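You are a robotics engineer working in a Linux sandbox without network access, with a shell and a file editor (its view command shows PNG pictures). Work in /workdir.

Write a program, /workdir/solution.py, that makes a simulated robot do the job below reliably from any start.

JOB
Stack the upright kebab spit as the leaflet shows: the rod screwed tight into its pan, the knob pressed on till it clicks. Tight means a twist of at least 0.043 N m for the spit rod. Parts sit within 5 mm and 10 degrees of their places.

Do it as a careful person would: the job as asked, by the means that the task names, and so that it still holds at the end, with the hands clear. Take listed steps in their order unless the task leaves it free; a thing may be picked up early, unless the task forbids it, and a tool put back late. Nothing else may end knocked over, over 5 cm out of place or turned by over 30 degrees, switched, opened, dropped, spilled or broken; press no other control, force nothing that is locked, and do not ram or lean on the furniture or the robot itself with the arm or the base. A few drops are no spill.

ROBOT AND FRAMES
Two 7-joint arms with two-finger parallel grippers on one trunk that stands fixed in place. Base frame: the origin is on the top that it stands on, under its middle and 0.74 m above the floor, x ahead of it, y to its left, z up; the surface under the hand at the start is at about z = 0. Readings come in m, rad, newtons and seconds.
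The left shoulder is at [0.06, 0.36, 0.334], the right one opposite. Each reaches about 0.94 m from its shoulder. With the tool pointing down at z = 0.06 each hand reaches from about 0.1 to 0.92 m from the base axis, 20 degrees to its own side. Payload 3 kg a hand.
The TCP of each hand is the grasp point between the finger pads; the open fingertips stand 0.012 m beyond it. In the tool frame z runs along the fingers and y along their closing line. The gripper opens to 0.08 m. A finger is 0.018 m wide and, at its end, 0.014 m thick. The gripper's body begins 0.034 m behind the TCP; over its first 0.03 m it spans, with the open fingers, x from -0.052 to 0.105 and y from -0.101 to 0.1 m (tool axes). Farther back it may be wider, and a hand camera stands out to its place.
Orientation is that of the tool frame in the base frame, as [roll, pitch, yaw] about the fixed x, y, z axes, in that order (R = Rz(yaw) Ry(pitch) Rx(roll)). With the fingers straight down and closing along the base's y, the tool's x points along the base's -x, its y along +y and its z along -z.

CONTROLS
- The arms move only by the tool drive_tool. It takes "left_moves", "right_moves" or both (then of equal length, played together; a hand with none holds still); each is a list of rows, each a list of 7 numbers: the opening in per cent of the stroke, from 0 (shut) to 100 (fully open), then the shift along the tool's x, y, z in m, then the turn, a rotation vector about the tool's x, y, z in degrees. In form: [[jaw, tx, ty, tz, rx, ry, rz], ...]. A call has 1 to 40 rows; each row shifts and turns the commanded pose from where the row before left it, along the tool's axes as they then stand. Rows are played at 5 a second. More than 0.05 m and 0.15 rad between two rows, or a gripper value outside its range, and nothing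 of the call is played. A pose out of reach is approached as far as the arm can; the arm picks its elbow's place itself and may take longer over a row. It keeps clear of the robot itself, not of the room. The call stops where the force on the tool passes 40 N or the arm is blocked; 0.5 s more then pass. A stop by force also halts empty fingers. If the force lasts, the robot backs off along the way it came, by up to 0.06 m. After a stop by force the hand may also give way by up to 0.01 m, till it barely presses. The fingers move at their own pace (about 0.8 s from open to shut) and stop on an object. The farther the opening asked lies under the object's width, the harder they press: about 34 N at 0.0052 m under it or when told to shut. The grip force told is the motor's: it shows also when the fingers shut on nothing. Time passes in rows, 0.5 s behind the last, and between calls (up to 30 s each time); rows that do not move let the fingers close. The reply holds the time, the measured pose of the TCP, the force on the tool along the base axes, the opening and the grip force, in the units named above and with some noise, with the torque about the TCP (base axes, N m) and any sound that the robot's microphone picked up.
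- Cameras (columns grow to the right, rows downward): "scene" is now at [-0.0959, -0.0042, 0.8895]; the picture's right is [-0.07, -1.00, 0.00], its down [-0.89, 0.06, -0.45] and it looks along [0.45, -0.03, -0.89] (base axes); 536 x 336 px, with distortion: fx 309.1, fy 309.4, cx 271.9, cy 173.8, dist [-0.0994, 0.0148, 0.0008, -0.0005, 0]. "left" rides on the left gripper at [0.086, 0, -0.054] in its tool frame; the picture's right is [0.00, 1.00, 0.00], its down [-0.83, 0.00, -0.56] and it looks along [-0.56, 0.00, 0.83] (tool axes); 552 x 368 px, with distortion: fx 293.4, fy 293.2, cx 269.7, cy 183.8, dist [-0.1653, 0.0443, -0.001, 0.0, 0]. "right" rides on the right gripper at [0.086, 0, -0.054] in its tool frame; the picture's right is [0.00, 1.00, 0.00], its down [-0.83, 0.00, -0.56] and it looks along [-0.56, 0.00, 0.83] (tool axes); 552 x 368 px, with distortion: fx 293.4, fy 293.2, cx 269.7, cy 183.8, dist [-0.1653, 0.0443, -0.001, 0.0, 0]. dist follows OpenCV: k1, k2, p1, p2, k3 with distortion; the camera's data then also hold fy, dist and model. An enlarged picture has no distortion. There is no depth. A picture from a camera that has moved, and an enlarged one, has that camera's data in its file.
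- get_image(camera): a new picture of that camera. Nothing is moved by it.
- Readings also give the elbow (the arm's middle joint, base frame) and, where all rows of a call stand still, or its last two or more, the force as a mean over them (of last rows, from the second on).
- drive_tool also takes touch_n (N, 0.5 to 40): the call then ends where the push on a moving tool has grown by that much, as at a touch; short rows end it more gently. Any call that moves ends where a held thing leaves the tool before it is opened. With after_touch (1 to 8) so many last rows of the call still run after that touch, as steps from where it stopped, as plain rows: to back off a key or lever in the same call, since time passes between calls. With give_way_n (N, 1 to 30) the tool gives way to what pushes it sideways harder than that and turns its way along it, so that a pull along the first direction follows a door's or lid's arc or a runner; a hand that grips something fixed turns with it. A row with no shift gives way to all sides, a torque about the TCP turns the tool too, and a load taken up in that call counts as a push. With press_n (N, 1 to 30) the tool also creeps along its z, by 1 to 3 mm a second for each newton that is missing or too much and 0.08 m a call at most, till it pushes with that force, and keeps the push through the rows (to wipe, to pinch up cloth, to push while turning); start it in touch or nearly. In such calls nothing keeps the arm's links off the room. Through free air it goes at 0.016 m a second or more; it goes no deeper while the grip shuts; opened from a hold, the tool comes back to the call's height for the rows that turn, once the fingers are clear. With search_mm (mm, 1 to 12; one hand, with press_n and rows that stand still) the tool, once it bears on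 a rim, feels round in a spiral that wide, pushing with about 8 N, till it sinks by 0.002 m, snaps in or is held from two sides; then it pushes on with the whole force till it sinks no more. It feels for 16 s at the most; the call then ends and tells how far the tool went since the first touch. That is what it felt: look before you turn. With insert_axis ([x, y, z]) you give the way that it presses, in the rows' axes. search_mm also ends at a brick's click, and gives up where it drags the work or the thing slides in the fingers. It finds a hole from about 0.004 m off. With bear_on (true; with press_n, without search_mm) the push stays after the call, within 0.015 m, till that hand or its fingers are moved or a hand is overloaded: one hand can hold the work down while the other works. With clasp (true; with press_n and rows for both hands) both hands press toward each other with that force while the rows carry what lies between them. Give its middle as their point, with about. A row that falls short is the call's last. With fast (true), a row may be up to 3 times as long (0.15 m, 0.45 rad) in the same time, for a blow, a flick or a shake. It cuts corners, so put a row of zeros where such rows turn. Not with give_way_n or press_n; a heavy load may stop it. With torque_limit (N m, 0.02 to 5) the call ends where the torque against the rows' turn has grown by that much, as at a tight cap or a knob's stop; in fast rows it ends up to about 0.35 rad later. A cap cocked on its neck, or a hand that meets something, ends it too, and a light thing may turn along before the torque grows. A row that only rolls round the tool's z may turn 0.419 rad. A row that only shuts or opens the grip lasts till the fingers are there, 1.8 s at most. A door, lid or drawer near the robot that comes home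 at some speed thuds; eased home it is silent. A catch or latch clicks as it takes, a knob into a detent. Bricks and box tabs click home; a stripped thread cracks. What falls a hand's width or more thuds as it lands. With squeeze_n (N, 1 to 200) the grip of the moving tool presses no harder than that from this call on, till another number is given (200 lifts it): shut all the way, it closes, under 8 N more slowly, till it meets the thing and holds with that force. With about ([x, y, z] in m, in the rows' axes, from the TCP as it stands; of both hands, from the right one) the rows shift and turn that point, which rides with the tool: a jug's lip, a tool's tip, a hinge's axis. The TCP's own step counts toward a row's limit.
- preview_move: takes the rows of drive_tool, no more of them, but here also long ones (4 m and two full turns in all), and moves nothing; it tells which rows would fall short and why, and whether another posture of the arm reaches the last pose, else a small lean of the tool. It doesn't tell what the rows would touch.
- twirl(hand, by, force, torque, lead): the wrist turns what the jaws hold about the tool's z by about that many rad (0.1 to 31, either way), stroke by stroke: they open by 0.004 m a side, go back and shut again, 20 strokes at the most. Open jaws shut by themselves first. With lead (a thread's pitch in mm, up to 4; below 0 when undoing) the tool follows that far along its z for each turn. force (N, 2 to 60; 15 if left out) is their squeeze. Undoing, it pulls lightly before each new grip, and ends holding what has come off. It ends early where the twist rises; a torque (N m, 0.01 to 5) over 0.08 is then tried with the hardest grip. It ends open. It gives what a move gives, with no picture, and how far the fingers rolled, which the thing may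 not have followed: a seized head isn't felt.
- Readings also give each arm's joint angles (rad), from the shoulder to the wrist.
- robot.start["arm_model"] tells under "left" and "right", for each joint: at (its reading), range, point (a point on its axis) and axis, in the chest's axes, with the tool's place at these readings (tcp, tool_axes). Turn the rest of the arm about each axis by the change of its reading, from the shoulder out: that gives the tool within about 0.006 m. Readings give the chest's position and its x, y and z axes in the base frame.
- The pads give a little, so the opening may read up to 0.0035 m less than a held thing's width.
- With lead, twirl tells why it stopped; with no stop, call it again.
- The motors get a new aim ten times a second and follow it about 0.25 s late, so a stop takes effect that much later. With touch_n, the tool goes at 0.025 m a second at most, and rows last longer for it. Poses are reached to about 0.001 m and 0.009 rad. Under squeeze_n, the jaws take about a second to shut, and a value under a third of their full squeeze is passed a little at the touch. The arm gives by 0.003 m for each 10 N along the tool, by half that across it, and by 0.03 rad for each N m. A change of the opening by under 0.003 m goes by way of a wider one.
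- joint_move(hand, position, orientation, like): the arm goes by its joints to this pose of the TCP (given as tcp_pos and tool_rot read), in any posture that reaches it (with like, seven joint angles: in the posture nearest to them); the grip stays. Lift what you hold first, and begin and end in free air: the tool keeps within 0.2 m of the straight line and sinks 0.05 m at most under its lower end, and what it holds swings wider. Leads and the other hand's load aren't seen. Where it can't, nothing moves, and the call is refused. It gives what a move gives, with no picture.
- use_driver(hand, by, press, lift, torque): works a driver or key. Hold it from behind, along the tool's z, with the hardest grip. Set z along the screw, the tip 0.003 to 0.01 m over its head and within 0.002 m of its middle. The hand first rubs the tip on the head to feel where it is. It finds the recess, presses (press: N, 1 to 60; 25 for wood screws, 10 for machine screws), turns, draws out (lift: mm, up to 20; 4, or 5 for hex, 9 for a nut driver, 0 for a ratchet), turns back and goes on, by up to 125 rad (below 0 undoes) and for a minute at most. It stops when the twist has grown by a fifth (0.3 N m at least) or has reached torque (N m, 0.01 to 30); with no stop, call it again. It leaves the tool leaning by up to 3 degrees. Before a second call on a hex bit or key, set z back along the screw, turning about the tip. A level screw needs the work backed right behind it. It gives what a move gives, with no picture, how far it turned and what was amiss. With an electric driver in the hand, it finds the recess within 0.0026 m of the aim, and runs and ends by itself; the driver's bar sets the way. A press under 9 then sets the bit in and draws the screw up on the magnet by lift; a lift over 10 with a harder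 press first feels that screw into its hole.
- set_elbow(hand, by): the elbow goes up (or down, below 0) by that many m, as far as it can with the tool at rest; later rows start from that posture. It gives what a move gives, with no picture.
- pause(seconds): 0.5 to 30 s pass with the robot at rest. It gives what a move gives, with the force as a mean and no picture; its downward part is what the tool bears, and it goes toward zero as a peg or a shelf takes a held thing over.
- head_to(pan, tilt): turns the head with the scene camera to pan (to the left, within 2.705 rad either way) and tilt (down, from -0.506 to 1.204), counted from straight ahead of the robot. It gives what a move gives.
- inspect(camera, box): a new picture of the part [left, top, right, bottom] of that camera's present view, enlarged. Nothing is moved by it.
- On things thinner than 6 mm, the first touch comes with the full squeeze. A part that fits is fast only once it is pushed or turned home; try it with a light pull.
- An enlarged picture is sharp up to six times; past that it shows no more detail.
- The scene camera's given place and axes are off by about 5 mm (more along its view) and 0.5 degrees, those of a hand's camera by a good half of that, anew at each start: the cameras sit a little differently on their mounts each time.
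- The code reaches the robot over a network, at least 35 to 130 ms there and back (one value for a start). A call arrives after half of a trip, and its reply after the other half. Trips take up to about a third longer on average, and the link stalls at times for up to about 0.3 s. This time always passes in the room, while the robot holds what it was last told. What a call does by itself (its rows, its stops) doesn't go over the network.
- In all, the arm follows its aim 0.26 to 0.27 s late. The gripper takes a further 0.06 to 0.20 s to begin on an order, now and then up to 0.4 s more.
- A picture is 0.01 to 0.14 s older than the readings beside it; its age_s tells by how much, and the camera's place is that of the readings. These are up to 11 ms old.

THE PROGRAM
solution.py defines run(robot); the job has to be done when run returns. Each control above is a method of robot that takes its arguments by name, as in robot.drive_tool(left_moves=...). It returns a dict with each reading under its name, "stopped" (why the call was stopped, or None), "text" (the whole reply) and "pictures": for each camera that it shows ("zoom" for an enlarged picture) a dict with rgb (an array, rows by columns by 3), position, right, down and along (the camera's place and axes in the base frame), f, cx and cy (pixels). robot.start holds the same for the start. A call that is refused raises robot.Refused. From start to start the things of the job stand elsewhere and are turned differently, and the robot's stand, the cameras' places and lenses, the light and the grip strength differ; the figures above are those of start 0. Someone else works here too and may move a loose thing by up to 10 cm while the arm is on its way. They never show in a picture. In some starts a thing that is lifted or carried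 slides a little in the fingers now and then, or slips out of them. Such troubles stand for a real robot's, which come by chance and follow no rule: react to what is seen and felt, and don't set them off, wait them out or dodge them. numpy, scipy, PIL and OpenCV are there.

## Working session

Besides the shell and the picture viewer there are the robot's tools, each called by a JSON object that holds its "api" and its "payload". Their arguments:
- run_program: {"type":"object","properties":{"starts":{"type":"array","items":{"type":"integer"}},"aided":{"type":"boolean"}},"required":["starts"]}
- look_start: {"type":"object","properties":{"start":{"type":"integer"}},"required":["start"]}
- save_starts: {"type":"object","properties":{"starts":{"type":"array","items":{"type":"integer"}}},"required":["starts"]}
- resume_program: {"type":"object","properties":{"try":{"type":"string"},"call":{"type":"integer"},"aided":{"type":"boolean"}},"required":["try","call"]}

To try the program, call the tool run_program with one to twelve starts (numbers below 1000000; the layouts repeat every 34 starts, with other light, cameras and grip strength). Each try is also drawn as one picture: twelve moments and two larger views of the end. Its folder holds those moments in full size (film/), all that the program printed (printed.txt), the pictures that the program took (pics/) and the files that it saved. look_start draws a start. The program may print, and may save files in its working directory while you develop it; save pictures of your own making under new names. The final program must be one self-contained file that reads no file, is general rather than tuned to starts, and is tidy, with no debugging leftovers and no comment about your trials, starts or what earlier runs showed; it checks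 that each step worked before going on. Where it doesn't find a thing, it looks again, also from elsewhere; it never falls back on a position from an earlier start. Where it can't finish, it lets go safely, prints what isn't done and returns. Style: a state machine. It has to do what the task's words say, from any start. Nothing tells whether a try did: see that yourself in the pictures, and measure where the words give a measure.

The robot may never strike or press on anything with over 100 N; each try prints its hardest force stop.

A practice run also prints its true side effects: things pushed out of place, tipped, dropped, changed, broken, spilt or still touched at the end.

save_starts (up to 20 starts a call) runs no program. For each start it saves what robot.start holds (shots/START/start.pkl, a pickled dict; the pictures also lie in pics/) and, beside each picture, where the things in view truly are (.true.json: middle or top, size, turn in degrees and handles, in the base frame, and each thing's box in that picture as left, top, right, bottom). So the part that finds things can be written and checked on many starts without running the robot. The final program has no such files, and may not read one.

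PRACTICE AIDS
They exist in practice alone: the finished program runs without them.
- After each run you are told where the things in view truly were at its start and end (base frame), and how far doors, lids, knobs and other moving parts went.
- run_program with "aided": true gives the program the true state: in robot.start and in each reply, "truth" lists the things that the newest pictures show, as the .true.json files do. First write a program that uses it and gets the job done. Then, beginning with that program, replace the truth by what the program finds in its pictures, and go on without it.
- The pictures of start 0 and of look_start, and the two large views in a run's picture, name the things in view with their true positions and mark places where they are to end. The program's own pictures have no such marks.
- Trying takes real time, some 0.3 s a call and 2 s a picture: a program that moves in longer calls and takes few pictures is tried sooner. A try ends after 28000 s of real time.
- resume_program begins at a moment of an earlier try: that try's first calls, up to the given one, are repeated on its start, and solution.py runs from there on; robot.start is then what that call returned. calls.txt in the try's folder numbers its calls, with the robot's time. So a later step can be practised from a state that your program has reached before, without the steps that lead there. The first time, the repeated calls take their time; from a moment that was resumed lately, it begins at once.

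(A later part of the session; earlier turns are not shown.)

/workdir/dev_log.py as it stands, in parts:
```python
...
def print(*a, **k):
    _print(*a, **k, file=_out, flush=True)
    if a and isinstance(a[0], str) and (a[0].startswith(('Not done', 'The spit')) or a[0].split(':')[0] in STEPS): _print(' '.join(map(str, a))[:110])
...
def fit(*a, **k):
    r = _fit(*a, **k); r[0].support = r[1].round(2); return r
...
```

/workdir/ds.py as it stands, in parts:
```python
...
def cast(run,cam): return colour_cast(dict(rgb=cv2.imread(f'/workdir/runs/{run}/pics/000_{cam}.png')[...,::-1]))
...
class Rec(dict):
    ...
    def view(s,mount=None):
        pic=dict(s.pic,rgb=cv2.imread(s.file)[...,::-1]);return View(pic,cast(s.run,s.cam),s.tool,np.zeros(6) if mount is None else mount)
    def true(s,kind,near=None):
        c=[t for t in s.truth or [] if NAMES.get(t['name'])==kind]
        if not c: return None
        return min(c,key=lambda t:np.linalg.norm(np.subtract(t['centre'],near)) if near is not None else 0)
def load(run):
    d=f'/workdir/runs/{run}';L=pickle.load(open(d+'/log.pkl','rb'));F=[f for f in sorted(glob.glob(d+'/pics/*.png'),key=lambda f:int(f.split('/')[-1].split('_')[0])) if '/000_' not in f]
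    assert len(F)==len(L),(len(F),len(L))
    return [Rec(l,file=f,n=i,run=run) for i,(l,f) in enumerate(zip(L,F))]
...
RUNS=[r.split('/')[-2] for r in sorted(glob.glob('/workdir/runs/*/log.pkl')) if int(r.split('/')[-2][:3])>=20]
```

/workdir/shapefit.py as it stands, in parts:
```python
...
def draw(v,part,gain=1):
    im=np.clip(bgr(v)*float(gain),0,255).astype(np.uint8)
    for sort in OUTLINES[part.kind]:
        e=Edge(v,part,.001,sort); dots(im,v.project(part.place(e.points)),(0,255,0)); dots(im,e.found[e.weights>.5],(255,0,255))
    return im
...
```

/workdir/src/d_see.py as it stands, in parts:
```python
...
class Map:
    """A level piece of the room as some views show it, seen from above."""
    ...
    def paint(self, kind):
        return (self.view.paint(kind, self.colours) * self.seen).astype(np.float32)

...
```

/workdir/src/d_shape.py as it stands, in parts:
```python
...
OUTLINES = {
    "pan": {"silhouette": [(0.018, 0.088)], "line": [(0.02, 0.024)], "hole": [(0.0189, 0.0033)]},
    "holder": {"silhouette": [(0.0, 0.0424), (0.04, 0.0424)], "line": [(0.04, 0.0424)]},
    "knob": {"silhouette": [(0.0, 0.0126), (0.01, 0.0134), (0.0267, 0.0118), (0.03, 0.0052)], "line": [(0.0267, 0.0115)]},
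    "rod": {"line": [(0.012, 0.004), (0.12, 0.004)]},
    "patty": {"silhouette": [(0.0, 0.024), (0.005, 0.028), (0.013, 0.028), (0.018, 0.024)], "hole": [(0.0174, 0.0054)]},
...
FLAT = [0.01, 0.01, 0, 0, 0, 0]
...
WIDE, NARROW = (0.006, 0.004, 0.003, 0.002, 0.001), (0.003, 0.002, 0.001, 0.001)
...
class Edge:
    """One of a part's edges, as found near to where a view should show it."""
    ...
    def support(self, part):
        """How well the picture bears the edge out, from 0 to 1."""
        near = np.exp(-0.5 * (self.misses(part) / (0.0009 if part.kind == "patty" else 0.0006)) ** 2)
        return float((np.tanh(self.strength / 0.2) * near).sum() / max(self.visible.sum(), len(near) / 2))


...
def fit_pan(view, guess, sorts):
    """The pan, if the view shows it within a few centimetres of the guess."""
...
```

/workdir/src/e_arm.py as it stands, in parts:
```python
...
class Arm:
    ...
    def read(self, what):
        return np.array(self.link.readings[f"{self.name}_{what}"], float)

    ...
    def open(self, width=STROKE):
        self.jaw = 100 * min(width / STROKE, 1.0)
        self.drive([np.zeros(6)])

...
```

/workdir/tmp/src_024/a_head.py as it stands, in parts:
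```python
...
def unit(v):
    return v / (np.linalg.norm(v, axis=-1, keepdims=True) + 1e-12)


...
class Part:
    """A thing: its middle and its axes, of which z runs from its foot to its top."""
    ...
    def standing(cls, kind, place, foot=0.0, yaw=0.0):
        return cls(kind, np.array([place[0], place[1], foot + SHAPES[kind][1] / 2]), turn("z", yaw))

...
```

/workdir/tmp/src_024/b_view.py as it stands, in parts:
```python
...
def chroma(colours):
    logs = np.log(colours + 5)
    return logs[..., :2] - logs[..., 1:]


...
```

{"api": "run_program", "payload": {"starts": [41,42,43,44,45,46,47,48], "aided": true}}

```text
start 41: the program ran to its end; ended at 682 s after 310 calls; force stops 0; side effects: none; picture: runs/027_start41/film.png
truly, at the start (base frame, m): spit drip pan middle [0.287, -0.045, 0.01], turned 160.0 degrees; onion slice middle [0.427, -0.359, 0.015], turned -103.0 degrees; kefta patty middle [0.415, 0.328, 0.009], turned 110.0 degrees; tomato slice middle [0.257, -0.235, 0.014], turned 177.0 degrees; kefta patty middle [0.463, -0.089, 0.009], turned -111.0 degrees; zucchini slice middle [0.196, -0.337, 0.007], turned -69.0 degrees; kefta patty middle [0.201, 0.12, 0.009], turned -13.0 degrees; lemon slice middle [0.303, -0.356, 0.014], turned 87.0 degrees; spit rod middle [0.314, 0.339, 0.075], turned -99.0 degrees; spit knob middle [0.462, 0.093, 0.015], turned -77.0 degrees; leaflet middle [0.622, -0.068, 0.133], turned -91.0 degrees; rod holder middle [0.314, 0.339, 0.02], turned -99.0 degrees; meat board middle [0.37, 0.18, 0.004], turned -90.0 degrees
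truly, at the end (base frame, m): spit drip pan middle [0.288, -0.046, 0.01], turned 160.0 degrees; onion slice middle [0.288, -0.046, 0.027], turned -73.0 degrees; kefta patty middle [0.287, -0.046, 0.043], turned 130.0 degrees; tomato slice middle [0.287, -0.047, 0.058], turned -164.0 degrees; kefta patty middle [0.289, -0.046, 0.104], turned -121.0 degrees; zucchini slice middle [0.288, -0.046, 0.088], turned -117.0 degrees; kefta patty middle [0.287, -0.047, 0.073], turned -14.0 degrees; lemon slice middle [0.288, -0.046, 0.119], turned 98.0 degrees; spit knob middle [0.288, -0.046, 0.145], turned -138.0 degrees; window sash middle [0.217, 0.653, 0.775], turned to 0.0 degrees (shut 0.0, open 80.0); second left window handle middle [0.779, -0.464, 0.637], turned to 0.0 degrees (shut 0.0, open 90.0); second left window sash middle [0.853, -0.211, 0.775], turned to 0.0 degrees (shut 0.0, open 80.0)
truly, parts that move: window sash turns from 0 (shut) to 80 (open) degrees: 0 at the start, 0 to 0 on the way, 0 at the end; second left window sash turns from 0 (shut) to 80 (open) degrees: 0 at the start, 0 to 0 on the way, 0 at the end; second left window handle turns from 0 (shut) to 90 (open) degrees: 0 at the start, 0 to 0 on the way, 0 at the end
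The spit is stacked.

start 42: the program ran to its end; ended at 691 s after 329 calls; force stops 0; side effects: none; picture: runs/027_start42/film.png
truly, at the start (base frame, m): spit drip pan middle [0.275, -0.016, 0.01], turned 127.0 degrees; onion slice middle [0.171, -0.189, 0.007], turned -73.0 degrees; kefta patty middle [0.195, 0.214, 0.009], turned -175.0 degrees; tomato slice middle [0.298, -0.325, 0.014], turned 93.0 degrees; kefta patty middle [0.284, 0.442, 0.009], turned -96.0 degrees; zucchini slice middle [0.512, -0.381, 0.007], turned 90.0 degrees; kefta patty middle [0.536, 0.306, 0.009], turned 130.0 degrees; lemon slice middle [0.461, 0.014, 0.006], turned -167.0 degrees; spit rod middle [0.278, 0.285, 0.075], turned -82.0 degrees; spit knob middle [0.483, -0.111, 0.015], turned 151.0 degrees; leaflet middle [0.624, -0.003, 0.133], turned -90.0 degrees; meat board middle [0.37, 0.18, 0.004], turned -90.0 degrees; rod holder middle [0.278, 0.285, 0.02], turned -82.0 degrees; vegetable board middle [0.355, -0.255, 0.004], turned -88.0 degrees
truly, at the end (base frame, m): spit drip pan middle [0.274, -0.015, 0.01], turned 127.0 degrees; onion slice middle [0.274, -0.015, 0.027], turned -65.0 degrees; kefta patty middle [0.273, -0.014, 0.043], turned 156.0 degrees; tomato slice middle [0.273, -0.014, 0.058], turned 96.0 degrees; kefta patty middle [0.273, -0.015, 0.073], turned -29.0 degrees; zucchini slice middle [0.274, -0.014, 0.088], turned 159.0 degrees; kefta patty middle [0.275, -0.015, 0.104], turned 79.0 degrees; lemon slice middle [0.274, -0.015, 0.119], turned 172.0 degrees; spit rod middle [0.274, -0.015, 0.078], turned -99.0 degrees; spit knob middle [0.274, -0.015, 0.145], turned 160.0 degrees; window sash middle [0.217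, 0.653, 0.775], turned to 0.0 degrees (shut 0.0, open 80.0); second left window handle middle [0.779, -0.464, 0.637], turned to 0.0 degrees (shut 0.0, open 90.0); second left window sash middle [0.853, -0.211, 0.775], turned to 0.0 degrees (shut 0.0, open 80.0)
truly, parts that move: window sash turns from 0 (shut) to 80 (open) degrees: 0 at the start, 0 to 0 on the way, 0 at the end; second left window sash turns from 0 (shut) to 80 (open) degrees: 0 at the start, 0 to 0 on the way, 0 at the end; second left window handle turns from 0 (shut) to 90 (open) degrees: 0 at the start, 0 to 0 on the way, 0 at the end
The spit is stacked.

start 43: the program ran to its end; ended at 1047 s after 508 calls; force stops 0; side effects: none; picture: runs/027_start43/film.png
truly, at the start (base frame, m): spit drip pan middle [0.329, 0.177, 0.01], turned -88.0 degrees; onion slice middle [0.175, 0.004, 0.007], turned 60.0 degrees; kefta patty middle [0.311, 0.322, 0.017], turned 66.0 degrees; tomato slice middle [0.455, -0.031, 0.014], turned -136.0 degrees; zucchini slice middle [0.349, 0.025, 0.014], turned 143.0 degrees; kefta patty middle [0.591, 0.451, 0.009], turned 63.0 degrees; lemon slice middle [0.164, -0.106, 0.006], turned 162.0 degrees; spit rod middle [0.345, 0.519, 0.075], turned -99.0 degrees; spit knob middle [0.481, 0.193, 0.015], turned -13.0 degrees; leaflet middle [0.625, 0.16, 0.133], turned -91.0 degrees; rod holder middle [0.345, 0.519, 0.02], turned -99.0 degrees; meat board middle [0.37, 0.38, 0.004], turned -90.0 degrees; vegetable board middle [0.366, -0.071, 0.004], turned -87.0 degrees; second left window handle middle [0.779, -0.264, 0.637], turned to 0.0 degrees (shut 0.0, open 90.0)
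truly, at the end (base frame, m): spit drip pan middle [0.329, 0.178, 0.01], turned -88.0 degrees; onion slice middle [0.328, 0.177, 0.027], turned 70.0 degrees; kefta patty middle [0.329, 0.178, 0.043], turned 66.0 degrees; tomato slice middle [0.33, 0.178, 0.058], turned -106.0 degrees; kefta patty middle [0.33, 0.178, 0.104], turned 115.0 degrees; zucchini slice middle [0.328, 0.178, 0.088], turned 133.0 degrees; kefta patty middle [0.328, 0.178, 0.073], turned -17.0 degrees; lemon slice middle [0.33, 0.178, 0.119], turned -137.0 degrees; spit rod middle [0.329, 0.178, 0.078], turned -29.0 degrees; spit knob middle [0.329, 0.178, 0.145], turned -33.0 degrees; second left window handle middle [0.779, -0.264, 0.637], turned to 0.0 degrees (shut 0.0, open 90.0)
truly, parts that move: second left window handle turns from 0 (shut) to 90 (open) degrees: 0 at the start, 0 to 0 on the way, 0 at the end; second left window sash turns from 0 (shut) to 80 (open) degrees: 0 at the start, 0 to 0 on the way, 0 at the end
rod: the pictures of the pan do not agree
rod: the pictures of the pan do not agree
rod: the pictures of the pan do not agree
rod: the pictures of the pan do not agree
rod: the pictures of the pan do not agree
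rod: the pictures of the pan do not agree
rod: the pictures of the pan do not agree
rod: the pictures of the pan do not agree
The spit is stacked.

start 44: the program ran to its end; ended at 785 s after 366 calls; force stops 0; side effects: none; picture: runs/027_start44/film.png
truly, at the start (base frame, m): spit drip pan middle [0.324, -0.02, 0.01], turned 174.0 degrees; onion slice middle [0.136, -0.194, 0.007], turned 35.0 degrees; kefta patty middle [0.176, 0.161, 0.009], turned -113.0 degrees; tomato slice middle [0.321, -0.26, 0.014], turned 16.0 degrees; kefta patty middle [0.376, 0.136, 0.017], turned -87.0 degrees; zucchini slice middle [0.266, -0.408, 0.007], turned -78.0 degrees; kefta patty middle [0.421, 0.292, 0.009], turned 101.0 degrees; lemon slice middle [0.166, 0.065, 0.006], turned -8.0 degrees; spit rod middle [0.243, 0.322, 0.075], turned -114.0 degrees; spit knob middle [0.462, 0.085, 0.015], turned 141.0 degrees; leaflet middle [0.619, -0.04, 0.133], turned -90.0 degrees; rod holder middle [0.243, 0.322, 0.02], turned -114.0 degrees; meat board middle [0.37, 0.18, 0.004], turned -90.0 degrees
truly, at the end (base frame, m): spit drip pan middle [0.323, -0.021, 0.01], turned 174.0 degrees; onion slice middle [0.323, -0.021, 0.027], turned 66.0 degrees; kefta patty middle [0.322, -0.021, 0.104], turned -126.0 degrees; tomato slice middle [0.323, -0.02, 0.058], turned 36.0 degrees; kefta patty middle [0.323, -0.021, 0.043], turned -74.0 degrees; zucchini slice middle [0.323, -0.021, 0.088], turned 72.0 degrees; kefta patty middle [0.323, -0.021, 0.073], turned 11.0 degrees; lemon slice middle [0.322, -0.021, 0.119], turned -8.0 degrees; spit knob middle [0.323, -0.021, 0.145], turned 161.0 degrees; window sash middle [0.217, 0.653,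 0.775], turned to 0.0 degrees (shut 0.0, open 80.0); second left window handle middle [0.779, -0.464, 0.637], turned to 0.0 degrees (shut 0.0, open 90.0); second left window sash middle [0.853, -0.211, 0.775], turned to 0.0 degrees (shut 0.0, open 80.0)
truly, parts that move: window sash turns from 0 (shut) to 80 (open) degrees: 0 at the start, 0 to 0 on the way, 0 at the end; second left window sash turns from 0 (shut) to 80 (open) degrees: 0 at the start, 0 to 0 on the way, 0 at the end; second left window handle turns from 0 (shut) to 90 (open) degrees: 0 at the start, 0 to 0 on the way, 0 at the end
rod: the pictures of the pan do not agree
rod: the pictures of the pan do not agree
The spit is stacked.

start 45: the program ran to its end; ended at 666 s after 317 calls; force stops 0; side effects: none; picture: runs/027_start45/film.png
truly, at the start (base frame, m): spit drip pan middle [0.394, 0.109, 0.01], turned 88.0 degrees; onion slice middle [0.222, -0.011, 0.007], turned -81.0 degrees; kefta patty middle [0.295, 0.413, 0.009], turned 57.0 degrees; tomato slice middle [0.114, -0.175, 0.006], turned 176.0 degrees; kefta patty middle [0.199, 0.104, 0.009], turned 147.0 degrees; zucchini slice middle [0.372, -0.186, 0.015], turned -120.0 degrees; kefta patty middle [0.497, 0.409, 0.009], turned 92.0 degrees; lemon slice middle [0.492, -0.248, 0.014], turned -4.0 degrees; spit rod middle [0.413, 0.409, 0.075], turned -74.0 degrees; spit knob middle [0.358, -0.021, 0.015], turned 59.0 degrees; leaflet middle [0.624, 0.043, 0.133], turned -90.0 degrees; rod holder middle [0.413, 0.409, 0.02], turned -74.0 degrees; meat board middle [0.37, 0.28, 0.004], turned -90.0 degrees; vegetable board middle [0.4, -0.177, 0.004], turned -92.0 degrees
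truly, at the end (base frame, m): spit drip pan middle [0.394, 0.109, 0.01], turned 88.0 degrees; onion slice middle [0.394, 0.109, 0.027], turned -61.0 degrees; kefta patty middle [0.394, 0.11, 0.043], turned 136.0 degrees; tomato slice middle [0.394, 0.11, 0.058], turned -134.0 degrees; kefta patty middle [0.393, 0.108, 0.073], turned 108.0 degrees; zucchini slice middle [0.394, 0.11, 0.088], turned -101.0 degrees; kefta patty middle [0.394, 0.109, 0.104], turned 51.0 degrees; lemon slice middle [0.394, 0.109, 0.119], turned 5.0 degrees; spit rod middle [0.394, 0.109, 0.078], turned -124.0 degrees; spit knob middle [0.394, 0.109, 0.145], turned 59.0 degrees; second left window handle middle [0.779, -0.365, 0.637], turned to 0.0 degrees (shut 0.0, open 90.0)
truly, parts that move: second left window sash turns from 0 (shut) to 80 (open) degrees: 0 at the start, 0 to 0 on the way, 0 at the end; second left window handle turns from 0 (shut) to 90 (open) degrees: 0 at the start, 0 to 0 on the way, 0 at the end
The spit is stacked.

start 46: the program ran to its end; ended at 707 s after 323 calls; force stops 0; side effects: none; picture: runs/027_start46/film.png
truly, at the start (base frame, m): spit drip pan middle [0.36, 0.045, 0.01], turned -88.0 degrees; onion slice middle [0.133, -0.008, 0.007], turned -22.0 degrees; kefta patty middle [0.102, 0.102, 0.009], turned 57.0 degrees; tomato slice middle [0.252, -0.291, 0.014], turned -14.0 degrees; kefta patty middle [0.534, 0.381, 0.009], turned -178.0 degrees; zucchini slice middle [0.547, -0.202, 0.007], turned 123.0 degrees; kefta patty middle [0.367, 0.303, 0.017], turned -84.0 degrees; lemon slice middle [0.345, -0.136, 0.014], turned 86.0 degrees; spit rod middle [0.254, 0.387, 0.075], turned -90.0 degrees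; spit knob middle [0.217, 0.159, 0.015], turned -15.0 degrees; leaflet middle [0.623, 0.09, 0.133], turned -90.0 degrees; rod holder middle [0.254, 0.387, 0.02], turned -90.0 degrees; meat board middle [0.37, 0.28, 0.004], turned -90.0 degrees
truly, at the end (base frame, m): spit drip pan middle [0.36, 0.045, 0.01], turned -88.0 degrees; onion slice middle [0.36, 0.045, 0.027], turned -52.0 degrees; kefta patty middle [0.359, 0.045, 0.104], turned 7.0 degrees; tomato slice middle [0.36, 0.044, 0.058], turned 5.0 degrees; kefta patty middle [0.359, 0.045, 0.073], turned 132.0 degrees; zucchini slice middle [0.359, 0.045, 0.088], turned 154.0 degrees; kefta patty middle [0.36, 0.045, 0.043], turned -82.0 degrees; lemon slice middle [0.359, 0.046, 0.119], turned 96.0 degrees; spit knob middle [0.36, 0.045, 0.145], turned -22.0 degrees; second left window handle middle [0.779, -0.364, 0.637], turned to 0.0 degrees (shut 0.0, open 90.0)
truly, parts that move: second left window handle turns from 0 (shut) to 90 (open) degrees: 0 at the start, 0 to 0 on the way, 0 at the end
The spit is stacked.

start 47: the program ran to its end; ended at 669 s after 302 calls; force stops 0; side effects: none; picture: runs/027_start47/film.png
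truly, at the start (base frame, m): spit drip pan middle [0.26, -0.023, 0.01], turned 126.0 degrees; onion slice middle [0.334, -0.242, 0.015], turned 171.0 degrees; kefta patty middle [0.379, 0.182, 0.017], turned 33.0 degrees; tomato slice middle [0.147, -0.224, 0.006], turned 125.0 degrees; kefta patty middle [0.449, 0.047, 0.009], turned -89.0 degrees; zucchini slice middle [0.424, -0.22, 0.015], turned 67.0 degrees; kefta patty middle [0.159, 0.158, 0.009], turned -75.0 degrees; lemon slice middle [0.441, -0.401, 0.006], turned 66.0 degrees; spit rod middle [0.432, 0.288, 0.075], turned -98.0 degrees; spit knob middle [0.523, -0.298, 0.015], turned -40.0 degrees; leaflet middle [0.619, -0.04, 0.133], turned -90.0 degrees; rod holder middle [0.432, 0.288, 0.02], turned -98.0 degrees; meat board middle [0.37, 0.18, 0.004], turned -90.0 degrees
truly, at the end (base frame, m): spit drip pan middle [0.26, -0.024, 0.01], turned 126.0 degrees; onion slice middle [0.26, -0.025, 0.027], turned -180.0 degrees; kefta patty middle [0.26, -0.023, 0.073], turned -6.0 degrees; tomato slice middle [0.26, -0.023, 0.058], turned 155.0 degrees; kefta patty middle [0.26, -0.024, 0.043], turned -103.0 degrees; zucchini slice middle [0.26, -0.024, 0.088], turned 74.0 degrees; kefta patty middle [0.26, -0.024, 0.104], turned -106.0 degrees; lemon slice middle [0.259, -0.024, 0.119], turned 132.0 degrees; spit rod middle [0.26, -0.024, 0.078], turned -108.0 degrees; spit knob middle [0.26, -0.024, 0.145], turned 60.0 degrees; window sash middle [0.217, 0.653, 0.775], turned to 0.0 degrees (shut 0.0, open 80.0); second left window handle middle [0.779, -0.464, 0.637], turned to 0.0 degrees (shut 0.0, open 90.0); second left window sash middle [0.853, -0.211, 0.775], turned to 0.0 degrees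 (shut 0.0, open 80.0)
truly, parts that move: window sash turns from 0 (shut) to 80 (open) degrees: 0 at the start, 0 to 0 on the way, 0 at the end; second left window sash turns from 0 (shut) to 80 (open) degrees: 0 at the start, 0 to 0 on the way, 0 at the end; second left window handle turns from 0 (shut) to 90 (open) degrees: 0 at the start, 0 to 0 on the way, 0 at the end
The spit is stacked.

start 48: the program ran to its end; ended at 706 s after 316 calls; force stops 0; side effects: none; picture: runs/027_start48/film.png
truly, at the start (base frame, m): spit drip pan middle [0.231, -0.058, 0.01], turned -4.0 degrees; onion slice middle [0.411, -0.136, 0.007], turned 159.0 degrees; kefta patty middle [0.137, 0.131, 0.009], turned 7.0 degrees; tomato slice middle [0.285, -0.237, 0.014], turned -32.0 degrees; kefta patty middle [0.521, 0.303, 0.009], turned -13.0 degrees; zucchini slice middle [0.387, -0.297, 0.015], turned -139.0 degrees; kefta patty middle [0.461, 0.204, 0.017], turned 175.0 degrees; lemon slice middle [0.385, 0.024, 0.006], turned -177.0 degrees; spit rod middle [0.351, 0.329, 0.075], turned -94.0 degrees; spit knob middle [0.416, 0.091, 0.015], turned -119.0 degrees; leaflet middle [0.622, -0.032, 0.133], turned -90.0 degrees; rod holder middle [0.351, 0.329, 0.02], turned -94.0 degrees; meat board middle [0.37, 0.18, 0.004], turned -90.0 degrees
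truly, at the end (base frame, m): spit drip pan middle [0.232, -0.059, 0.01], turned -4.0 degrees; onion slice middle [0.231, -0.059, 0.027], turned -171.0 degrees; kefta patty middle [0.231, -0.06, 0.043], turned -43.0 degrees; tomato slice middle [0.232, -0.06, 0.058], turned -22.0 degrees; kefta patty middle [0.231, -0.059, 0.104], turned -94.0 degrees; zucchini slice middle [0.232, -0.06, 0.088], turned -120.0 degrees; kefta patty middle [0.232, -0.06, 0.073], turned 106.0 degrees; lemon slice middle [0.231, -0.059, 0.119], turned 164.0 degrees; spit rod middle [0.232, -0.059, 0.078], turned -100.0 degrees; spit knob middle [0.232, -0.059, 0.145], turned -142.0 degrees; window sash middle [0.217, 0.653, 0.775], turned to 0.0 degrees (shut 0.0, open 80.0); second left window handle middle [0.779, -0.465, 0.637], turned to 0.0 degrees (shut 0.0, open 90.0); second left window sash middle [0.853, -0.211, 0.775], turned to 0.0 degrees (shut 0.0, open 80.0)
truly, parts that move: window sash turns from 0 (shut) to 80 (open) degrees: 0 at the start, 0 to 0 on the way, 0 at the end; second left window sash turns from 0 (shut) to 80 (open) degrees: 0 at the start, 0 to 0 on the way, 0 at the end; second left window handle turns from 0 (shut) to 90 (open) degrees: 0 at the start, 0 to 0 on the way, 0 at the end
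The spit is stacked.
```

```bash
cd /workdir && cp -r src tmp/src_027 && python3 brief.py 027 | grep -v "TOUCH" | cut -c1-170; grep -h "press_knob\]\|set_knob\]" runs/027*/log.txt | sed 's/  */ /g' | cut -c1-170
```

```text
== 027_start41
    HOVER zucchini left lean=-18 cost=6.9 z=0.0154
   682s finish knob left pics=90 cpu=0.0
   rod:r0 rod:r0 oni:r0 pat:r0 tom:l0 pat:r0 zuc:l-18 pat:l0 lem:l0 kno:l0 kno:l0
== 027_start42
    HOVER patty left lean=-18 cost=6.8 z=0.0151
   691s finish knob left pics=88 cpu=0.0
   rod:r0 rod:r0 oni:l0 pat:r0 tom:l0 pat:l-18 R zuc:r0 pat:l0 lem:l0 kno:l-9 kno:l0
== 027_start43
   rod: the pictures of the pan do not agree
   rod: the pictures of the pan do not agree
   rod: the pictures of the pan do not agree
   rod: the pictures of the pan do not agree
   rod: the pictures of the pan do not agree
   rod: the pictures of the pan do not agree
   rod: the pictures of the pan do not agree
   rod: the pictures of the pan do not agree
    fit_loose patty [0.3098 0.3229 0.0169] tilt 17.1 s=[0.92 0.85] err [-1.2 0.9 -0.1] tilt 17
    fit_loose patty [0.3098 0.323 0.0168] tilt 17.8 s=[0.91 0.85 0.83] err [-1.2 1. -0.2] tilt 17
    fit_loose zucchini [0.3476 0.0254 0.0146] tilt 19.6 s=[0.93 0.95] err [-1.4 0.4 0.6] tilt 20
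    fit_loose zucchini [0.3475 0.0254 0.0145] tilt 19.6 s=[0.92 0.95 0.93] err [-1.5 0.4 0.5] tilt 20
    IN zucchini [-1.3 0. ] foot 0.1222 [-0.7 -1.4]
   851s search patty right pics=141 cpu=14.8
   1046s finish knob left pics=167 cpu=0.0
   rod:l0 rod:l0 oni:l0 pat:r-16 tom:r0 pat:l-9 zuc:r18 pat:l9 R lem:l0 kno:l0 kno:l0
== 027_start44
   rod: the pictures of the pan do not agree
   rod: the pictures of the pan do not agree
    fit_loose holder [0.2424 0.3224 0.02 ] tilt 0.0 s=[0.83 0.44] err [-0.6 0.4 0. ] tilt 0
    fit_loose holder [0.2423 0.3224 0.02 ] tilt 0.0 s=[0.81 0.46 0.85] err [-0.7 0.4 0. ] tilt 0
    fit_loose lemon [0.1667 0.0661 0.0065] tilt 10.7 s=[0.63 0.63] err [0.7 1.1 0.5] tilt 0
    fit_loose lemon [0.1664 0.0659 0.0066] tilt 7.0 s=[0.63 0.65 0.64] err [0.4 0.9 0.6] tilt 0
    fit_held d=[-2. -0.3 -0. ] tip=[5.6 1.5] s=[0.91] err [-0.3 0. 0.7] tilt 7
   785s finish knob right pics=112 cpu=0.0
   rod:r0 rod:r0 oni:l-9 pat:l0 tom:l0 pat:l0 R R zuc:l9 R R R R pat:r0 lem:r-7 kno:r0 kno:r0
== 027_start45
    [carry] drive_tool t=353.6 p=[0.337 0.3808 0.1004] F=[-0.3 -0.5 0.4] w=0.0542 foot=0.0863 [-54.2 271.3] ["left hand out of reach, approached as far as the arm can: ro
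    fit_held d=[-0.9 0.2 -0.8] tip=[5. 1.] s=[0.76] err [0.1 0.3 1.7] tilt 0
   666s finish knob left pics=88 cpu=0.0
   rod:l0 rod:l0 oni:l0 pat:l0 R R R tom:l0 pat:r0 zuc:r0 pat:l0 lem:l0 kno:l0 kno:l0
== 027_start46
    HOVER onion right lean=-18 cost=6.2 z=0.0159
   707s finish knob right pics=90 cpu=0.0
   rod:r-18 rod:r0 oni:r-18 pat:r0 tom:l0 R pat:l0 zuc:l0 pat:r-9 lem:r0 kno:r0 kno:r0
== 027_start47
   669s finish knob right pics=88 cpu=0.0
   rod:l0 rod:l0 oni:l0 pat:l0 tom:l-9 pat:l0 zuc:l0 pat:r0 lem:r0 kno:r9 kno:r0
== 027_start48
    IN knob [-1.3 0. ] foot 0.1388 [-0.3 0.8]
   706s finish knob left pics=88 cpu=0.2
   rod:r0 rod:r0 oni:r0 pat:r0 tom:l0 pat:l0 zuc:l0 pat:l0 lem:l0 kno:l0 kno:l0
 [press_knob] drive_tool t=673.2 p=[ 0.2879 -0.0455 0.1721] F=[-0.4 0. 1.1] w=0.0 stopped in row 10 (left hand): TOUCH ['heard: snap']
 [press_knob] drive_tool t=681.6 p=[ 0.2741 -0.0139 0.1722] F=[-0.5 0.2 0.4] w=0.0004 stopped in row 9 (left hand): TOUCH ['heard: snap']
 [press_knob] drive_tool t=1036.7 p=[0.3299 0.1784 0.172 ] F=[-0.1 -0.7 0.7] w=0.0 stopped in row 8 (left hand): TOUCH ['heard: snap']
 [set_knob] drive_tool t=757.5 p=[ 0.3224 -0.0203 0.1574] F=[ 0.1 -1.6 -1. ] w=0.0264 foot=0.1389 [-0.4 0.9] stopped in row 9 (right hand): TOUCH []
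 [press_knob] drive_tool t=775.5 p=[ 0.3217 -0.0206 0.1719] F=[ 0.3 -0.1 1.1] w=0.0002 stopped in row 8 (right hand): TOUCH ['heard: snap']
 [press_knob] drive_tool t=656.9 p=[0.3935 0.1102 0.1721] F=[ 0. -0.4 1.2] w=0.0003 stopped in row 9 (left hand): TOUCH ['heard: snap']
 [press_knob] drive_tool t=698.2 p=[0.3603 0.0459 0.172 ] F=[ 1. -0.2 1.9] w=0.0001 stopped in row 9 (right hand): TOUCH ['heard: snap']
 [press_knob] drive_tool t=659.4 p=[ 0.261 -0.024 0.172] F=[-0.3 0.4 0.3] w=0.0 stopped in row 9 (right hand): TOUCH ['heard: snap']
 [set_knob] drive_tool t=670.6 p=[ 0.2311 -0.0591 0.1593] F=[ 0.1 1.3 -0.2] w=0.0255 foot=0.1424 [-0.1 0. ] stopped in row 7 (left hand): TOUCH []
 [set_knob] drive_tool t=671.7 p=[ 0.231 -0.0589 0.159 ] F=[ 0.8 1.3 -0.4] w=0.0255 foot=0.1421 [-0.2 0.2] stopped in row 3 (left hand): TOUCH []
 [set_knob] drive_tool t=676.2 p=[ 0.2309 -0.0583 0.1557] F=[0.7 0.2 1.1] w=0.0255 foot=0.1388 [-0.3 0.8] stopped in row 7 (left hand): TOUCH []
 [set_knob] drive_tool t=678.5 p=[ 0.231 -0.0581 0.1541] F=[ 0.8 -0.2 0.2] w=0.0255 foot=0.1372 [-0.2 1. ] stopped in row 2 (left hand): TOUCH []
 [set_knob] drive_tool t=680.0 p=[ 0.2309 -0.0581 0.1523] F=[ 0.6 -0.9 -0.1] w=0.0255 foot=0.1354 [-0.3 1. ] stopped in row 4 (left hand): TOUCH []
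 [press_knob] drive_tool t=695.8 p=[ 0.2308 -0.0597 0.172 ] F=[-1.1 0.1 0.9] w=0.0 stopped in row 9 (left hand): TOUCH ['heard: snap']
```

```bash
cd /workdir && grep "calibrate" runs/027_start43/log.txt | cut -c1-120 | head -24;  grep "calibrate" runs/027_start44/log.txt | cut -c1-120 | head -12
```

```text
      fit_pan calibrate d=[-8.9 -0.5] s=[0.3] err [-3.9  4.5  0. ] tilt 0
      fit_pan calibrate d=[-3.6 -7.3] s=[0.27] err [-7.5 -2.8  0. ] tilt 0
      fit_pan calibrate d=[ 8.6 -2.4] s=[0.31] err [ 1.1 -5.2  0. ] tilt 0
      fit_pan calibrate d=[3.7 7.4] s=[0.26] err [4.8 2.2 0. ] tilt 0
36s calibrate rod right pics=9 cpu=2.1
      fit_pan calibrate d=[-9.8 -0.2] s=[0.29] err [-5.  2.  0.] tilt 0
      fit_pan calibrate d=[-0.3 -7.7] s=[0.3] err [-5.3 -5.8  0. ] tilt 0
      fit_pan calibrate d=[ 6.5 11. ] s=[0.27] err [1.1 5.2 0. ] tilt 0
      fit_pan calibrate d=[ 3.8 -7.4] s=[0.3] err [ 4.9 -2.1  0. ] tilt 0
62s calibrate rod right pics=18 cpu=2.3
      fit_pan calibrate d=[-3.7  7.6] s=[0.3] err [1.2 5.4 0. ] tilt 0
      fit_pan calibrate d=[-8.8 -5.5] s=[0.27] err [-7.6 -0.1  0. ] tilt 0
      fit_pan calibrate d=[2.1 4.8] s=[0.3] err [-5.5  4.7  0. ] tilt 0
      fit_pan calibrate d=[  4.1 -11.4] s=[0.28] err [-1.5 -6.7  0. ] tilt 0
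90s calibrate rod right pics=27 cpu=2.2
      fit_pan calibrate d=[-4.4  7.1] s=[0.29] err [-5.8  0.4  0. ] tilt 0
      fit_pan calibrate d=[ 1.8 -7.3] s=[0.27] err [-4. -7.  0.] tilt 0
      fit_pan calibrate d=[ 3.7 12.4] s=[0.28] err [-0.3  5.4  0. ] tilt 0
      fit_pan calibrate d=[ 4.3 -8.4] s=[0.3] err [ 3.9 -3.   0. ] tilt 0
117s calibrate rod right pics=36 cpu=2.6
      fit_pan calibrate d=[-9.8  3.3] s=[0.32] err [-5.9  0.2  0. ] tilt 0
      fit_pan calibrate d=[8.5 5.8] s=[0.27] err [2.6 6.  0. ] tilt 0
      fit_pan calibrate d=[ 3.1 -7.9] s=[0.29] err [ 5.7 -1.8  0. ] tilt 0
      fit_pan calibrate d=[-8.4 -4.2] s=[0.26] err [-2.7 -6.   0. ] tilt 0
      fit_pan calibrate d=[ 2.3 10.3] s=[0.59] err [2.3 2.3 0. ] tilt 0
      fit_pan calibrate d=[-3.2  0.5] s=[0.62] err [-1.   2.8  0. ] tilt 0
      fit_pan calibrate d=[ 1.9 -6. ] s=[0.61] err [ 1.  -3.2  0. ] tilt 0
      fit_pan calibrate d=[-4.9  1.4] s=[0.64] err [-3.9 -1.8  0. ] tilt 0
32s calibrate rod right pics=11 cpu=2.3
      fit_pan calibrate d=[6.8 3.4] s=[0.67] err [2.9 1.7 0. ] tilt 0
      fit_pan calibrate d=[-3.8  1.5] s=[0.69] err [-0.9  3.1  0. ] tilt 0
      fit_pan calibrate d=[ 1.6 -6.7] s=[0.63] err [ 0.7 -3.6  0. ] tilt 0
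      fit_pan calibrate d=[-4.8  2.3] s=[0.69] err [-4.1 -1.3  0. ] tilt 0
60s calibrate rod right pics=22 cpu=2.4
      fit_pan calibrate d=[ 4.8 -2.7] s=[0.66] err [ 0.6 -4.   0. ] tilt 0
      fit_pan calibrate d=[1.  5.9] s=[0.61] err [1.7 1.9 0. ] tilt 0
```

```bash
cd /workdir && cat > t34.py <<'EOF'
exec(open('shapefit.py').read())
ims=[]
for run,ns in [('027_start43',(5,6)),('027_start44',(7,8))]:
    R=load(run)
    print(run,'casts',cast(run,'left'),cast(run,'right'),'final mounts',{r.cam:(r.mount*1000).round(1) for r in R[-60:] if r.mount is not None})
    for n in ns:
        r=R[n]; v=r.view(); t=r.true('pan'); pan=Part.standing('pan',t['centre'])
        p=fit_pan(v,pan,('silhouette','line'))
        print(r.state,r.cam,p and p.centre-pan.centre, [round(Edge(v,p,.001,s).support(p),2) for s in OUTLINES['pan']])
        ims.append(draw(v,p or pan))
cv2.imwrite('tmp/a.png',np.vstack([np.hstack(ims[:2]),np.hstack(ims[2:])]))
EOF
python3 t34.py
```

```text
027_start43 casts [0.0474 0.0113] [0.0364 0.0179] final mounts {'right': array([ 6.6, -4.2, -4.4, -0.3, -6.8, -1.4]), 'left': array([ 1.7,  1. ,  1.4, -1. , -6.7,  1.1])}
calibrate right [-0.0039  0.0045  0.    ] [0.32, 0.28, 0.35]
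calibrate right [-0.0075 -0.0028  0.    ] [0.27, 0.26, 0.19]
027_start44 casts [-0.0103  0.    ] [0.0548 0.0747] final mounts {'left': array([-0.9,  2.4, -5.2, -1.5, -2.7,  2.8]), 'right': array([-1.9,  2.9,  0.2, -5.4,  8. ,  2.7])}
calibrate right [0.0023 0.0023 0.    ] [0.44, 0.75, 0.71]
calibrate right [-0.001   0.0028  0.    ] [0.56, 0.69, 0.82]
```

View /workdir/tmp/a.png

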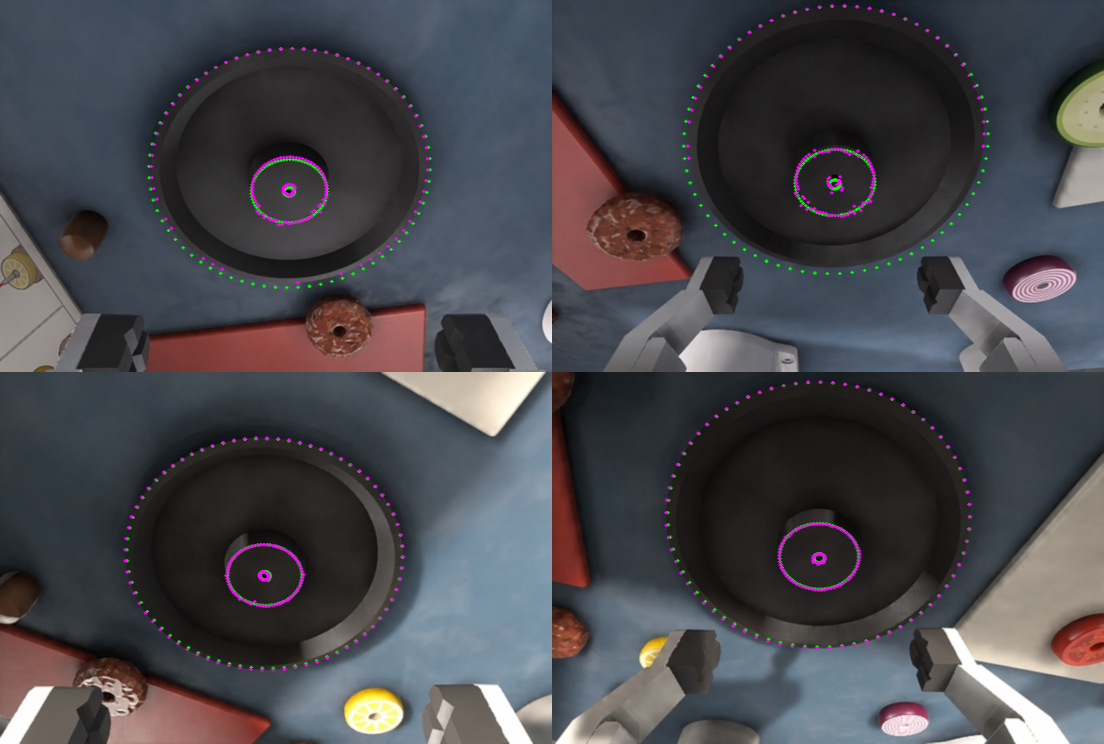

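```bash
cd /workdir && cat > t35.py <<'EOF'
exec(open('shapefit.py').read())
for run in [r for r in RUNS if r[:3] in ('023','024','027')]:
    R=load(run); out=run[9:]
    for cam in('left','right'):
        C=[r for r in R if r.state=='calibrate' and r.cam==cam][:4]
        mount=[r.mount for r in R if r.cam==cam][-1]
        cs=[];ts=[]
        for r in C:
            v=r.view(mount); c=np.array(r.true('pan')['centre'][:2]); m=Map([v],c-.11,c+.11,.018); d=np.linalg.norm(m.points[...,:2]-c,axis=-1)
            cs.append(m.colours[(d>.06)&(d<.084)&m.seen]); ts.append(m.colours[(d>.092)&(d<.1)&m.seen])
        cs=np.concatenate(cs); ts=np.concatenate(ts); k=cast(run,cam)
        out+=f" | cast {k.round(2)} pan {np.median(chroma(cs),0).round(2)} v{np.median(cs.max(1)):.0f} paint {v.paint('pan',cs).mean():.2f} out {np.median(chroma(ts),0).round(2)} {v.paint('pan',ts).mean():.2f}"
    print(re.sub(' +',' ',out))
EOF
python3 t35.py
```

```text
34 | cast [0.01 0. ] pan [ 0. -0.02] v46 paint 1.00 out [-0.17 -0.17] 0.00 | cast [0.05 0.05] pan [0.06 0.02] v52 paint 1.00 out [-0.12 -0.13] 0.00
35 | cast [0.03 0.03] pan [ 0.04 -0.01] v44 paint 1.00 out [-0.13 -0.14] 0.00 | cast [0.04 0.04] pan [ 0.04 -0. ] v35 paint 1.00 out [-0.13 -0.14] 0.00
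36 | cast [0.04 0.03] pan [0.04 0.05] v31 paint 0.99 out [-0.15 -0.11] 0.01 | cast [0.06 0.06] pan [0.06 0.03] v34 paint 0.98 out [-0.13 -0.12] 0.00
37 | cast [0.11 0.09] pan [0.1 0.06] v33 paint 1.00 out [-0.08 -0.09] 0.00 | cast [0.12 0.12] pan [0.12 0.08] v46 paint 1.00 out [-0.05 -0.07] 0.00
38 | cast [0.05 0.05] pan [0.07 0.04] v44 paint 1.00 out [-0.1 -0.11] 0.00 | cast [0.05 0.03] pan [0.06 0.01] v40 paint 1.00 out [-0.11 -0.14] 0.00
39 | cast [-0.01 -0.01] pan [-0.01 -0.05] v35 paint 1.00 out [-0.19 -0.2 ] 0.00 | cast [0.06 0.05] pan [ 0.05 -0. ] v39 paint 0.93 out [-0.14 -0.17] 0.00
40 | cast [ 0.01 -0.01] pan [-0.01 -0.05] v46 paint 1.00 out [-0.18 -0.2 ] 0.00 | cast [0.01 0.01] pan [ 0. -0.04] v54 paint 0.99 out [-0.17 -0.18] 0.00
41 | cast [0.04 0. ] pan [ 0.05 -0.03] v39 paint 1.00 out [-0.15 -0.19] 0.00 | cast [-0.01 0. ] pan [-0.02 -0.04] v38 paint 1.00 out [-0.22 -0.2 ] 0.00
42 | cast [-0.01 0.02] pan [ 0.01 -0. ] v39 paint 1.00 out [-0.17 -0.15] 0.00 | cast [0.02 0.05] pan [ 0.01 -0. ] v43 paint 0.99 out [-0.17 -0.15] 0.00
43 | cast [0.05 0.01] pan [0.05 0. ] v39 paint 1.00 out [-0.14 -0.15] 0.00 | cast [0.04 0.02] pan [ 0.04 -0.02] v34 paint 1.00 out [-0.14 -0.16] 0.00
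44 | cast [-0.01 0. ] pan [ 0.03 -0.01] v28 paint 0.94 out [-0.16 -0.15] 0.00 | cast [0.05 0.07] pan [0.07 0.05] v30 paint 0.95 out [-0.12 -0.1 ] 0.00
45 | cast [0.06 0.07] pan [0.07 0.05] v38 paint 1.00 out [-0.11 -0.1 ] 0.00 | cast [0.09 0.09] pan [0.1 0.06] v38 paint 1.00 out [-0.09 -0.1 ] 0.00
46 | cast [0.04 0.01] pan [ 0.06 -0. ] v40 paint 1.00 out [-0.12 -0.15] 0.00 | cast [-0.02 -0.01] pan [-0.03 -0.05] v41 paint 0.99 out [-0.2 -0.2] 0.00
47 | cast [0.01 0.07] pan [0.03 0.05] v38 paint 1.00 out [-0.17 -0.11] 0.00 | cast [0.05 0.1 ] pan [0.07 0.08] v46 paint 1.00 out [-0.13 -0.08] 0.00
48 | cast [0.04 0.09] pan [0.06 0.04] v49 paint 1.00 out [-0.12 -0.1 ] 0.00 | cast [0.05 0.08] pan [0.05 0.04] v48 paint 1.00 out [-0.12 -0.1 ] 0.00
```

```bash
cd /workdir && cat > t36.py <<'EOF'
exec(open('shapefit.py').read())
rng=np.random.default_rng(0)
for run in [r for r in RUNS if r[:3] in ('023','024','027')]:
    R=load(run); out=run[9:]
    for cam in('left','right'):
        C=[r for r in R if r.state=='calibrate' and r.cam==cam][:4]
        old=[r.mount for r in R if r.cam==cam][-1]; t=np.array(C[0].true('pan')['centre']); res=[]
        for k in range(3):
            V=[r.view() for r in C]
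            e=np.append(rng.normal(0,.003,3),rng.normal(0,.005,3))*(k>0)
            for v in V:
                v.mount(e); v.picture=dict(v.picture,position=v.position,right=v.axes[0],down=v.axes[1],along=v.axes[2]); v.mount(np.zeros(6))
            g=fit_pan(V[-1],Part.standing('pan',t),('silhouette','line')) or Part.standing('pan',t+.005)
            p,s=fit(V,g,FLAT,(0.014,0.009)+WIDE+(0.001,),mount_spread=[0.003]*3+[0.005]*3); res.append((V[0].mount_error+e,s,p))
        out+=f" | s {res[0][1].round(2)} {min(r[1].min() for r in res):.2f} chg {((res[0][0]-old)*1000).round(1)} rep {max(np.abs(r[0]-res[0][0])[:3].max() for r in res)*1000:.1f} e {((res[0][2].centre-t)[:2]*1000).round(1)}"
    print(re.sub(' +',' ',out))
EOF
python3 t36.py
```

```text
34 | s [0.89 0.8 0.79 0.63] 0.63 chg [-0. -0. -0. -0. 0.1 -0.2] rep 0.1 e [-0.2 0.4] | s [0.85 0.91 0.77 0.85] 0.77 chg [-0. 0. -0. 0. 0. -0.] rep 0.1 e [-0. -1.4]
35 | s [0.9 0.84 0.86 0.9 ] 0.84 chg [ 0. 0. 0. 0. -0. -0.] rep 0.2 e [-0.2 0.8] | s [0.85 0.87 0.89 0.78] 0.78 chg [ 0. 0. 0. 0. -0. -0.] rep 0.1 e [-1.3 -0.7]
36 | s [0.85 0.82 0.88 0.8 ] 0.80 chg [-0. -0. 0. -0. -0. -0.] rep 0.3 e [-0.1 0.1] | s [0.72 0.7 0.8 0.8 ] 0.70 chg [0. 0. 0. 0. 0. 0.] rep 0.1 e [ 1.6 -0.4]
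37 | s [0.9 0.84 0.77 0.8 ] 0.77 chg [-0. 0. -0. 0. -0. 0.] rep 0.1 e [ 0.6 -0.4] | s [0.89 0.87 0.76 0.78] 0.76 chg [-0. -0. -0. 0. 0. -0.] rep 0.3 e [1.5 0.7]
38 | s [0.89 0.89 0.85 0.8 ] 0.80 chg [-0. 0. 0. -0. -0. 0.] rep 0.2 e [ 0.8 -0.2] | s [0.88 0.85 0.82 0.86] 0.82 chg [ 0. 0. 0. 0. -0. 0.] rep 0.1 e [1.2 1.5]
39 | s [0.89 0.87 0.75 0.69] 0.69 chg [ 0. -0. 0. 0. -0. -0.] rep 0.1 e [ 0.1 -0.2] | s [0.9 0.88 0.76 0.84] 0.76 chg [ 0. 0. -0. -0. 0. 0.] rep 0.2 e [1.1 0.6]
40 | s [0.83 0.84 0.77 0.64] 0.64 chg [-0. -0. -0. -0. 0. 0.] rep 0.1 e [0.4 0.4] | s [0.8 0.89 0.72 0.83] 0.72 chg [-0. -0. 0. -0. 0. -0.] rep 0.1 e [-0.8 0.1]
41 | s [0.84 0.87 0.83 0.75] 0.75 chg [-0. 0. 0. -0. -0. 0.] rep 0.1 e [ 0. -0.1] | s [0.88 0.88 0.79 0.77] 0.77 chg [-0. 0. -0. 0. 0. 0.] rep 0.1 e [ 1.6 -0.5]
42 | s [0.88 0.84 0.79 0.81] 0.79 chg [ 0. -0. 0. -0. -0. 0.] rep 0.2 e [0.4 0. ] | s [0.91 0.9 0.79 0.76] 0.76 chg [-0. -0. -0. 0. 0. -0.] rep 0.1 e [-0.8 1.5]
43 | s [0.88 0.86 0.83 0.8 ] 0.79 chg [ 0. 0. 0. -0. -0. 0.] rep 0.2 e [1. 0.4] | s [0.82 0.83 0.85 0.75] 0.75 chg [-0.3 0.7 -0.4 1.5 2.6 3.5] rep 0.1 e [-0.8 -0.2]
44 | s [0.87 0.86 0.8 0.87] 0.80 chg [ 0. -0. 0. -0. -0. 0.] rep 0.1 e [0.7 0.2] | s [0.86 0.86 0.81 0.88] 0.81 chg [-0.1 -0.9 0.1 -2. 0.8 -4.9] rep 0.1 e [-0.7 -0.2]
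45 | s [0.84 0.82 0.8 0.75] 0.75 chg [ 0. 0. 0. -0. -0. 0.] rep 0.3 e [0.3 0.6] | s [0.77 0.86 0.88 0.81] 0.76 chg [-0. 0. -0. 0. 0. 0.] rep 0.1 e [ 0.5 -0.5]
46 | s [0.87 0.83 0.84 0.77] 0.77 chg [ 0. -0. 0. 0. -0. -0.] rep 0.2 e [-0.2 -0.6] | s [0.82 0.78 0.86 0.87] 0.78 chg [ 0. 0. -0. -0. 0. 0.] rep 0.1 e [-0.2 0.7]
47 | s [0.9 0.91 0.88 0.88] 0.88 chg [ 0. 0. 0. 0. -0. -0.] rep 0.2 e [-0.7 -0.6] | s [0.9 0.87 0.85 0.87] 0.85 chg [-0. 0. -0. 0. 0. 0.] rep 0.1 e [ 0.8 -1.3]
48 | s [0.91 0.84 0.9 0.87] 0.84 chg [ 0. -0. 0. 0. -0. -0.] rep 0.1 e [-0.1 0.4] | s [0.9 0.74 0.82 0.85] 0.74 chg [-0. 0. 0. 0. -0. -0.] rep 0.2 e [ 0.8 -1.1]
```

```bash
cd /workdir && cat > t36.py <<'EOF'
exec(open('shapefit.py').read())
rng=np.random.default_rng(0); bad=0; n=0
for run in [r for r in RUNS if r[:3] in ('023','024','027')]:
    R=load(run); out=run[9:]
    for cam in('left','right'):
        C=[r for r in R if r.state=='calibrate' and r.cam==cam][:4]
        t=np.array(C[0].true('pan')['centre']); res=[]
        for k in range(4):
            V=[r.view() for r in C]
            e=np.append(rng.normal(0,.003,3),rng.normal(0,.005,3))*(k>0)
            for v in V:
                v.mount(e); v.picture=dict(v.picture,position=v.position,right=v.axes[0],down=v.axes[1],along=v.axes[2]); v.mount(np.zeros(6))
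            g=Part.standing('pan',t+unit(rng.normal(0,1,3)*[1,1,0])*.02)
            p,s=fit(V,g,FLAT,(0.02,0.014,0.009)+WIDE+(0.001,),mount_spread=[0.003]*3+[0.005]*3); res.append((V[0].mount_error+e,s,p)); n+=1; bad+=s.min()<.55
        out+=f" | {min(r[1].min() for r in res):.2f} rep {max(np.abs(r[0]-res[0][0])[:3].max() for r in res)*1000:.1f} survey err {((C[0].pan-t)[:2]*1000).round(0)}"
    print(re.sub(' +',' ',out))
print(bad,n)
EOF
python3 t36.py
```

```text
34 | 0.63 rep 0.4 survey err [-0. -1.] | 0.77 rep 0.2 survey err [-6. 6.]
35 | 0.84 rep 0.1 survey err [-1. -1.] | 0.78 rep 0.1 survey err [-1. 3.]
36 | 0.79 rep 0.2 survey err [ 2. -0.] | 0.70 rep 0.2 survey err [-7. 7.]
37 | 0.77 rep 0.2 survey err [1. 1.] | 0.76 rep 0.3 survey err [0. 1.]
38 | 0.80 rep 0.1 survey err [1. 2.] | 0.82 rep 0.1 survey err [-11. 7.]
39 | 0.69 rep 0.1 survey err [1. 1.] | 0.76 rep 0.2 survey err [-3. 9.]
40 | 0.63 rep 0.1 survey err [-1. 0.] | 0.71 rep 0.2 survey err [6. 0.]
41 | 0.74 rep 0.1 survey err [ 2. -0.] | 0.77 rep 0.2 survey err [1. 5.]
42 | 0.79 rep 0.3 survey err [-1. 1.] | 0.76 rep 0.2 survey err [-13. 4.]
43 | 0.79 rep 0.2 survey err [-1. -0.] | 0.75 rep 0.1 survey err [5. 5.]
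44 | 0.79 rep 0.3 survey err [-1. -0.] | 0.81 rep 0.2 survey err [ 0. -8.]
45 | 0.75 rep 0.1 survey err [ 0. -1.] | 0.76 rep 0.1 survey err [ 4. -5.]
46 | 0.77 rep 0.0 survey err [-0. 1.] | 0.78 rep 0.1 survey err [-2. 1.]
47 | 0.87 rep 0.2 survey err [ 1. -1.] | 0.85 rep 0.2 survey err [-4. -3.]
48 | 0.84 rep 0.1 survey err [ 1. -1.] | 0.74 rep 0.3 survey err [-1. 6.]
0 120
```

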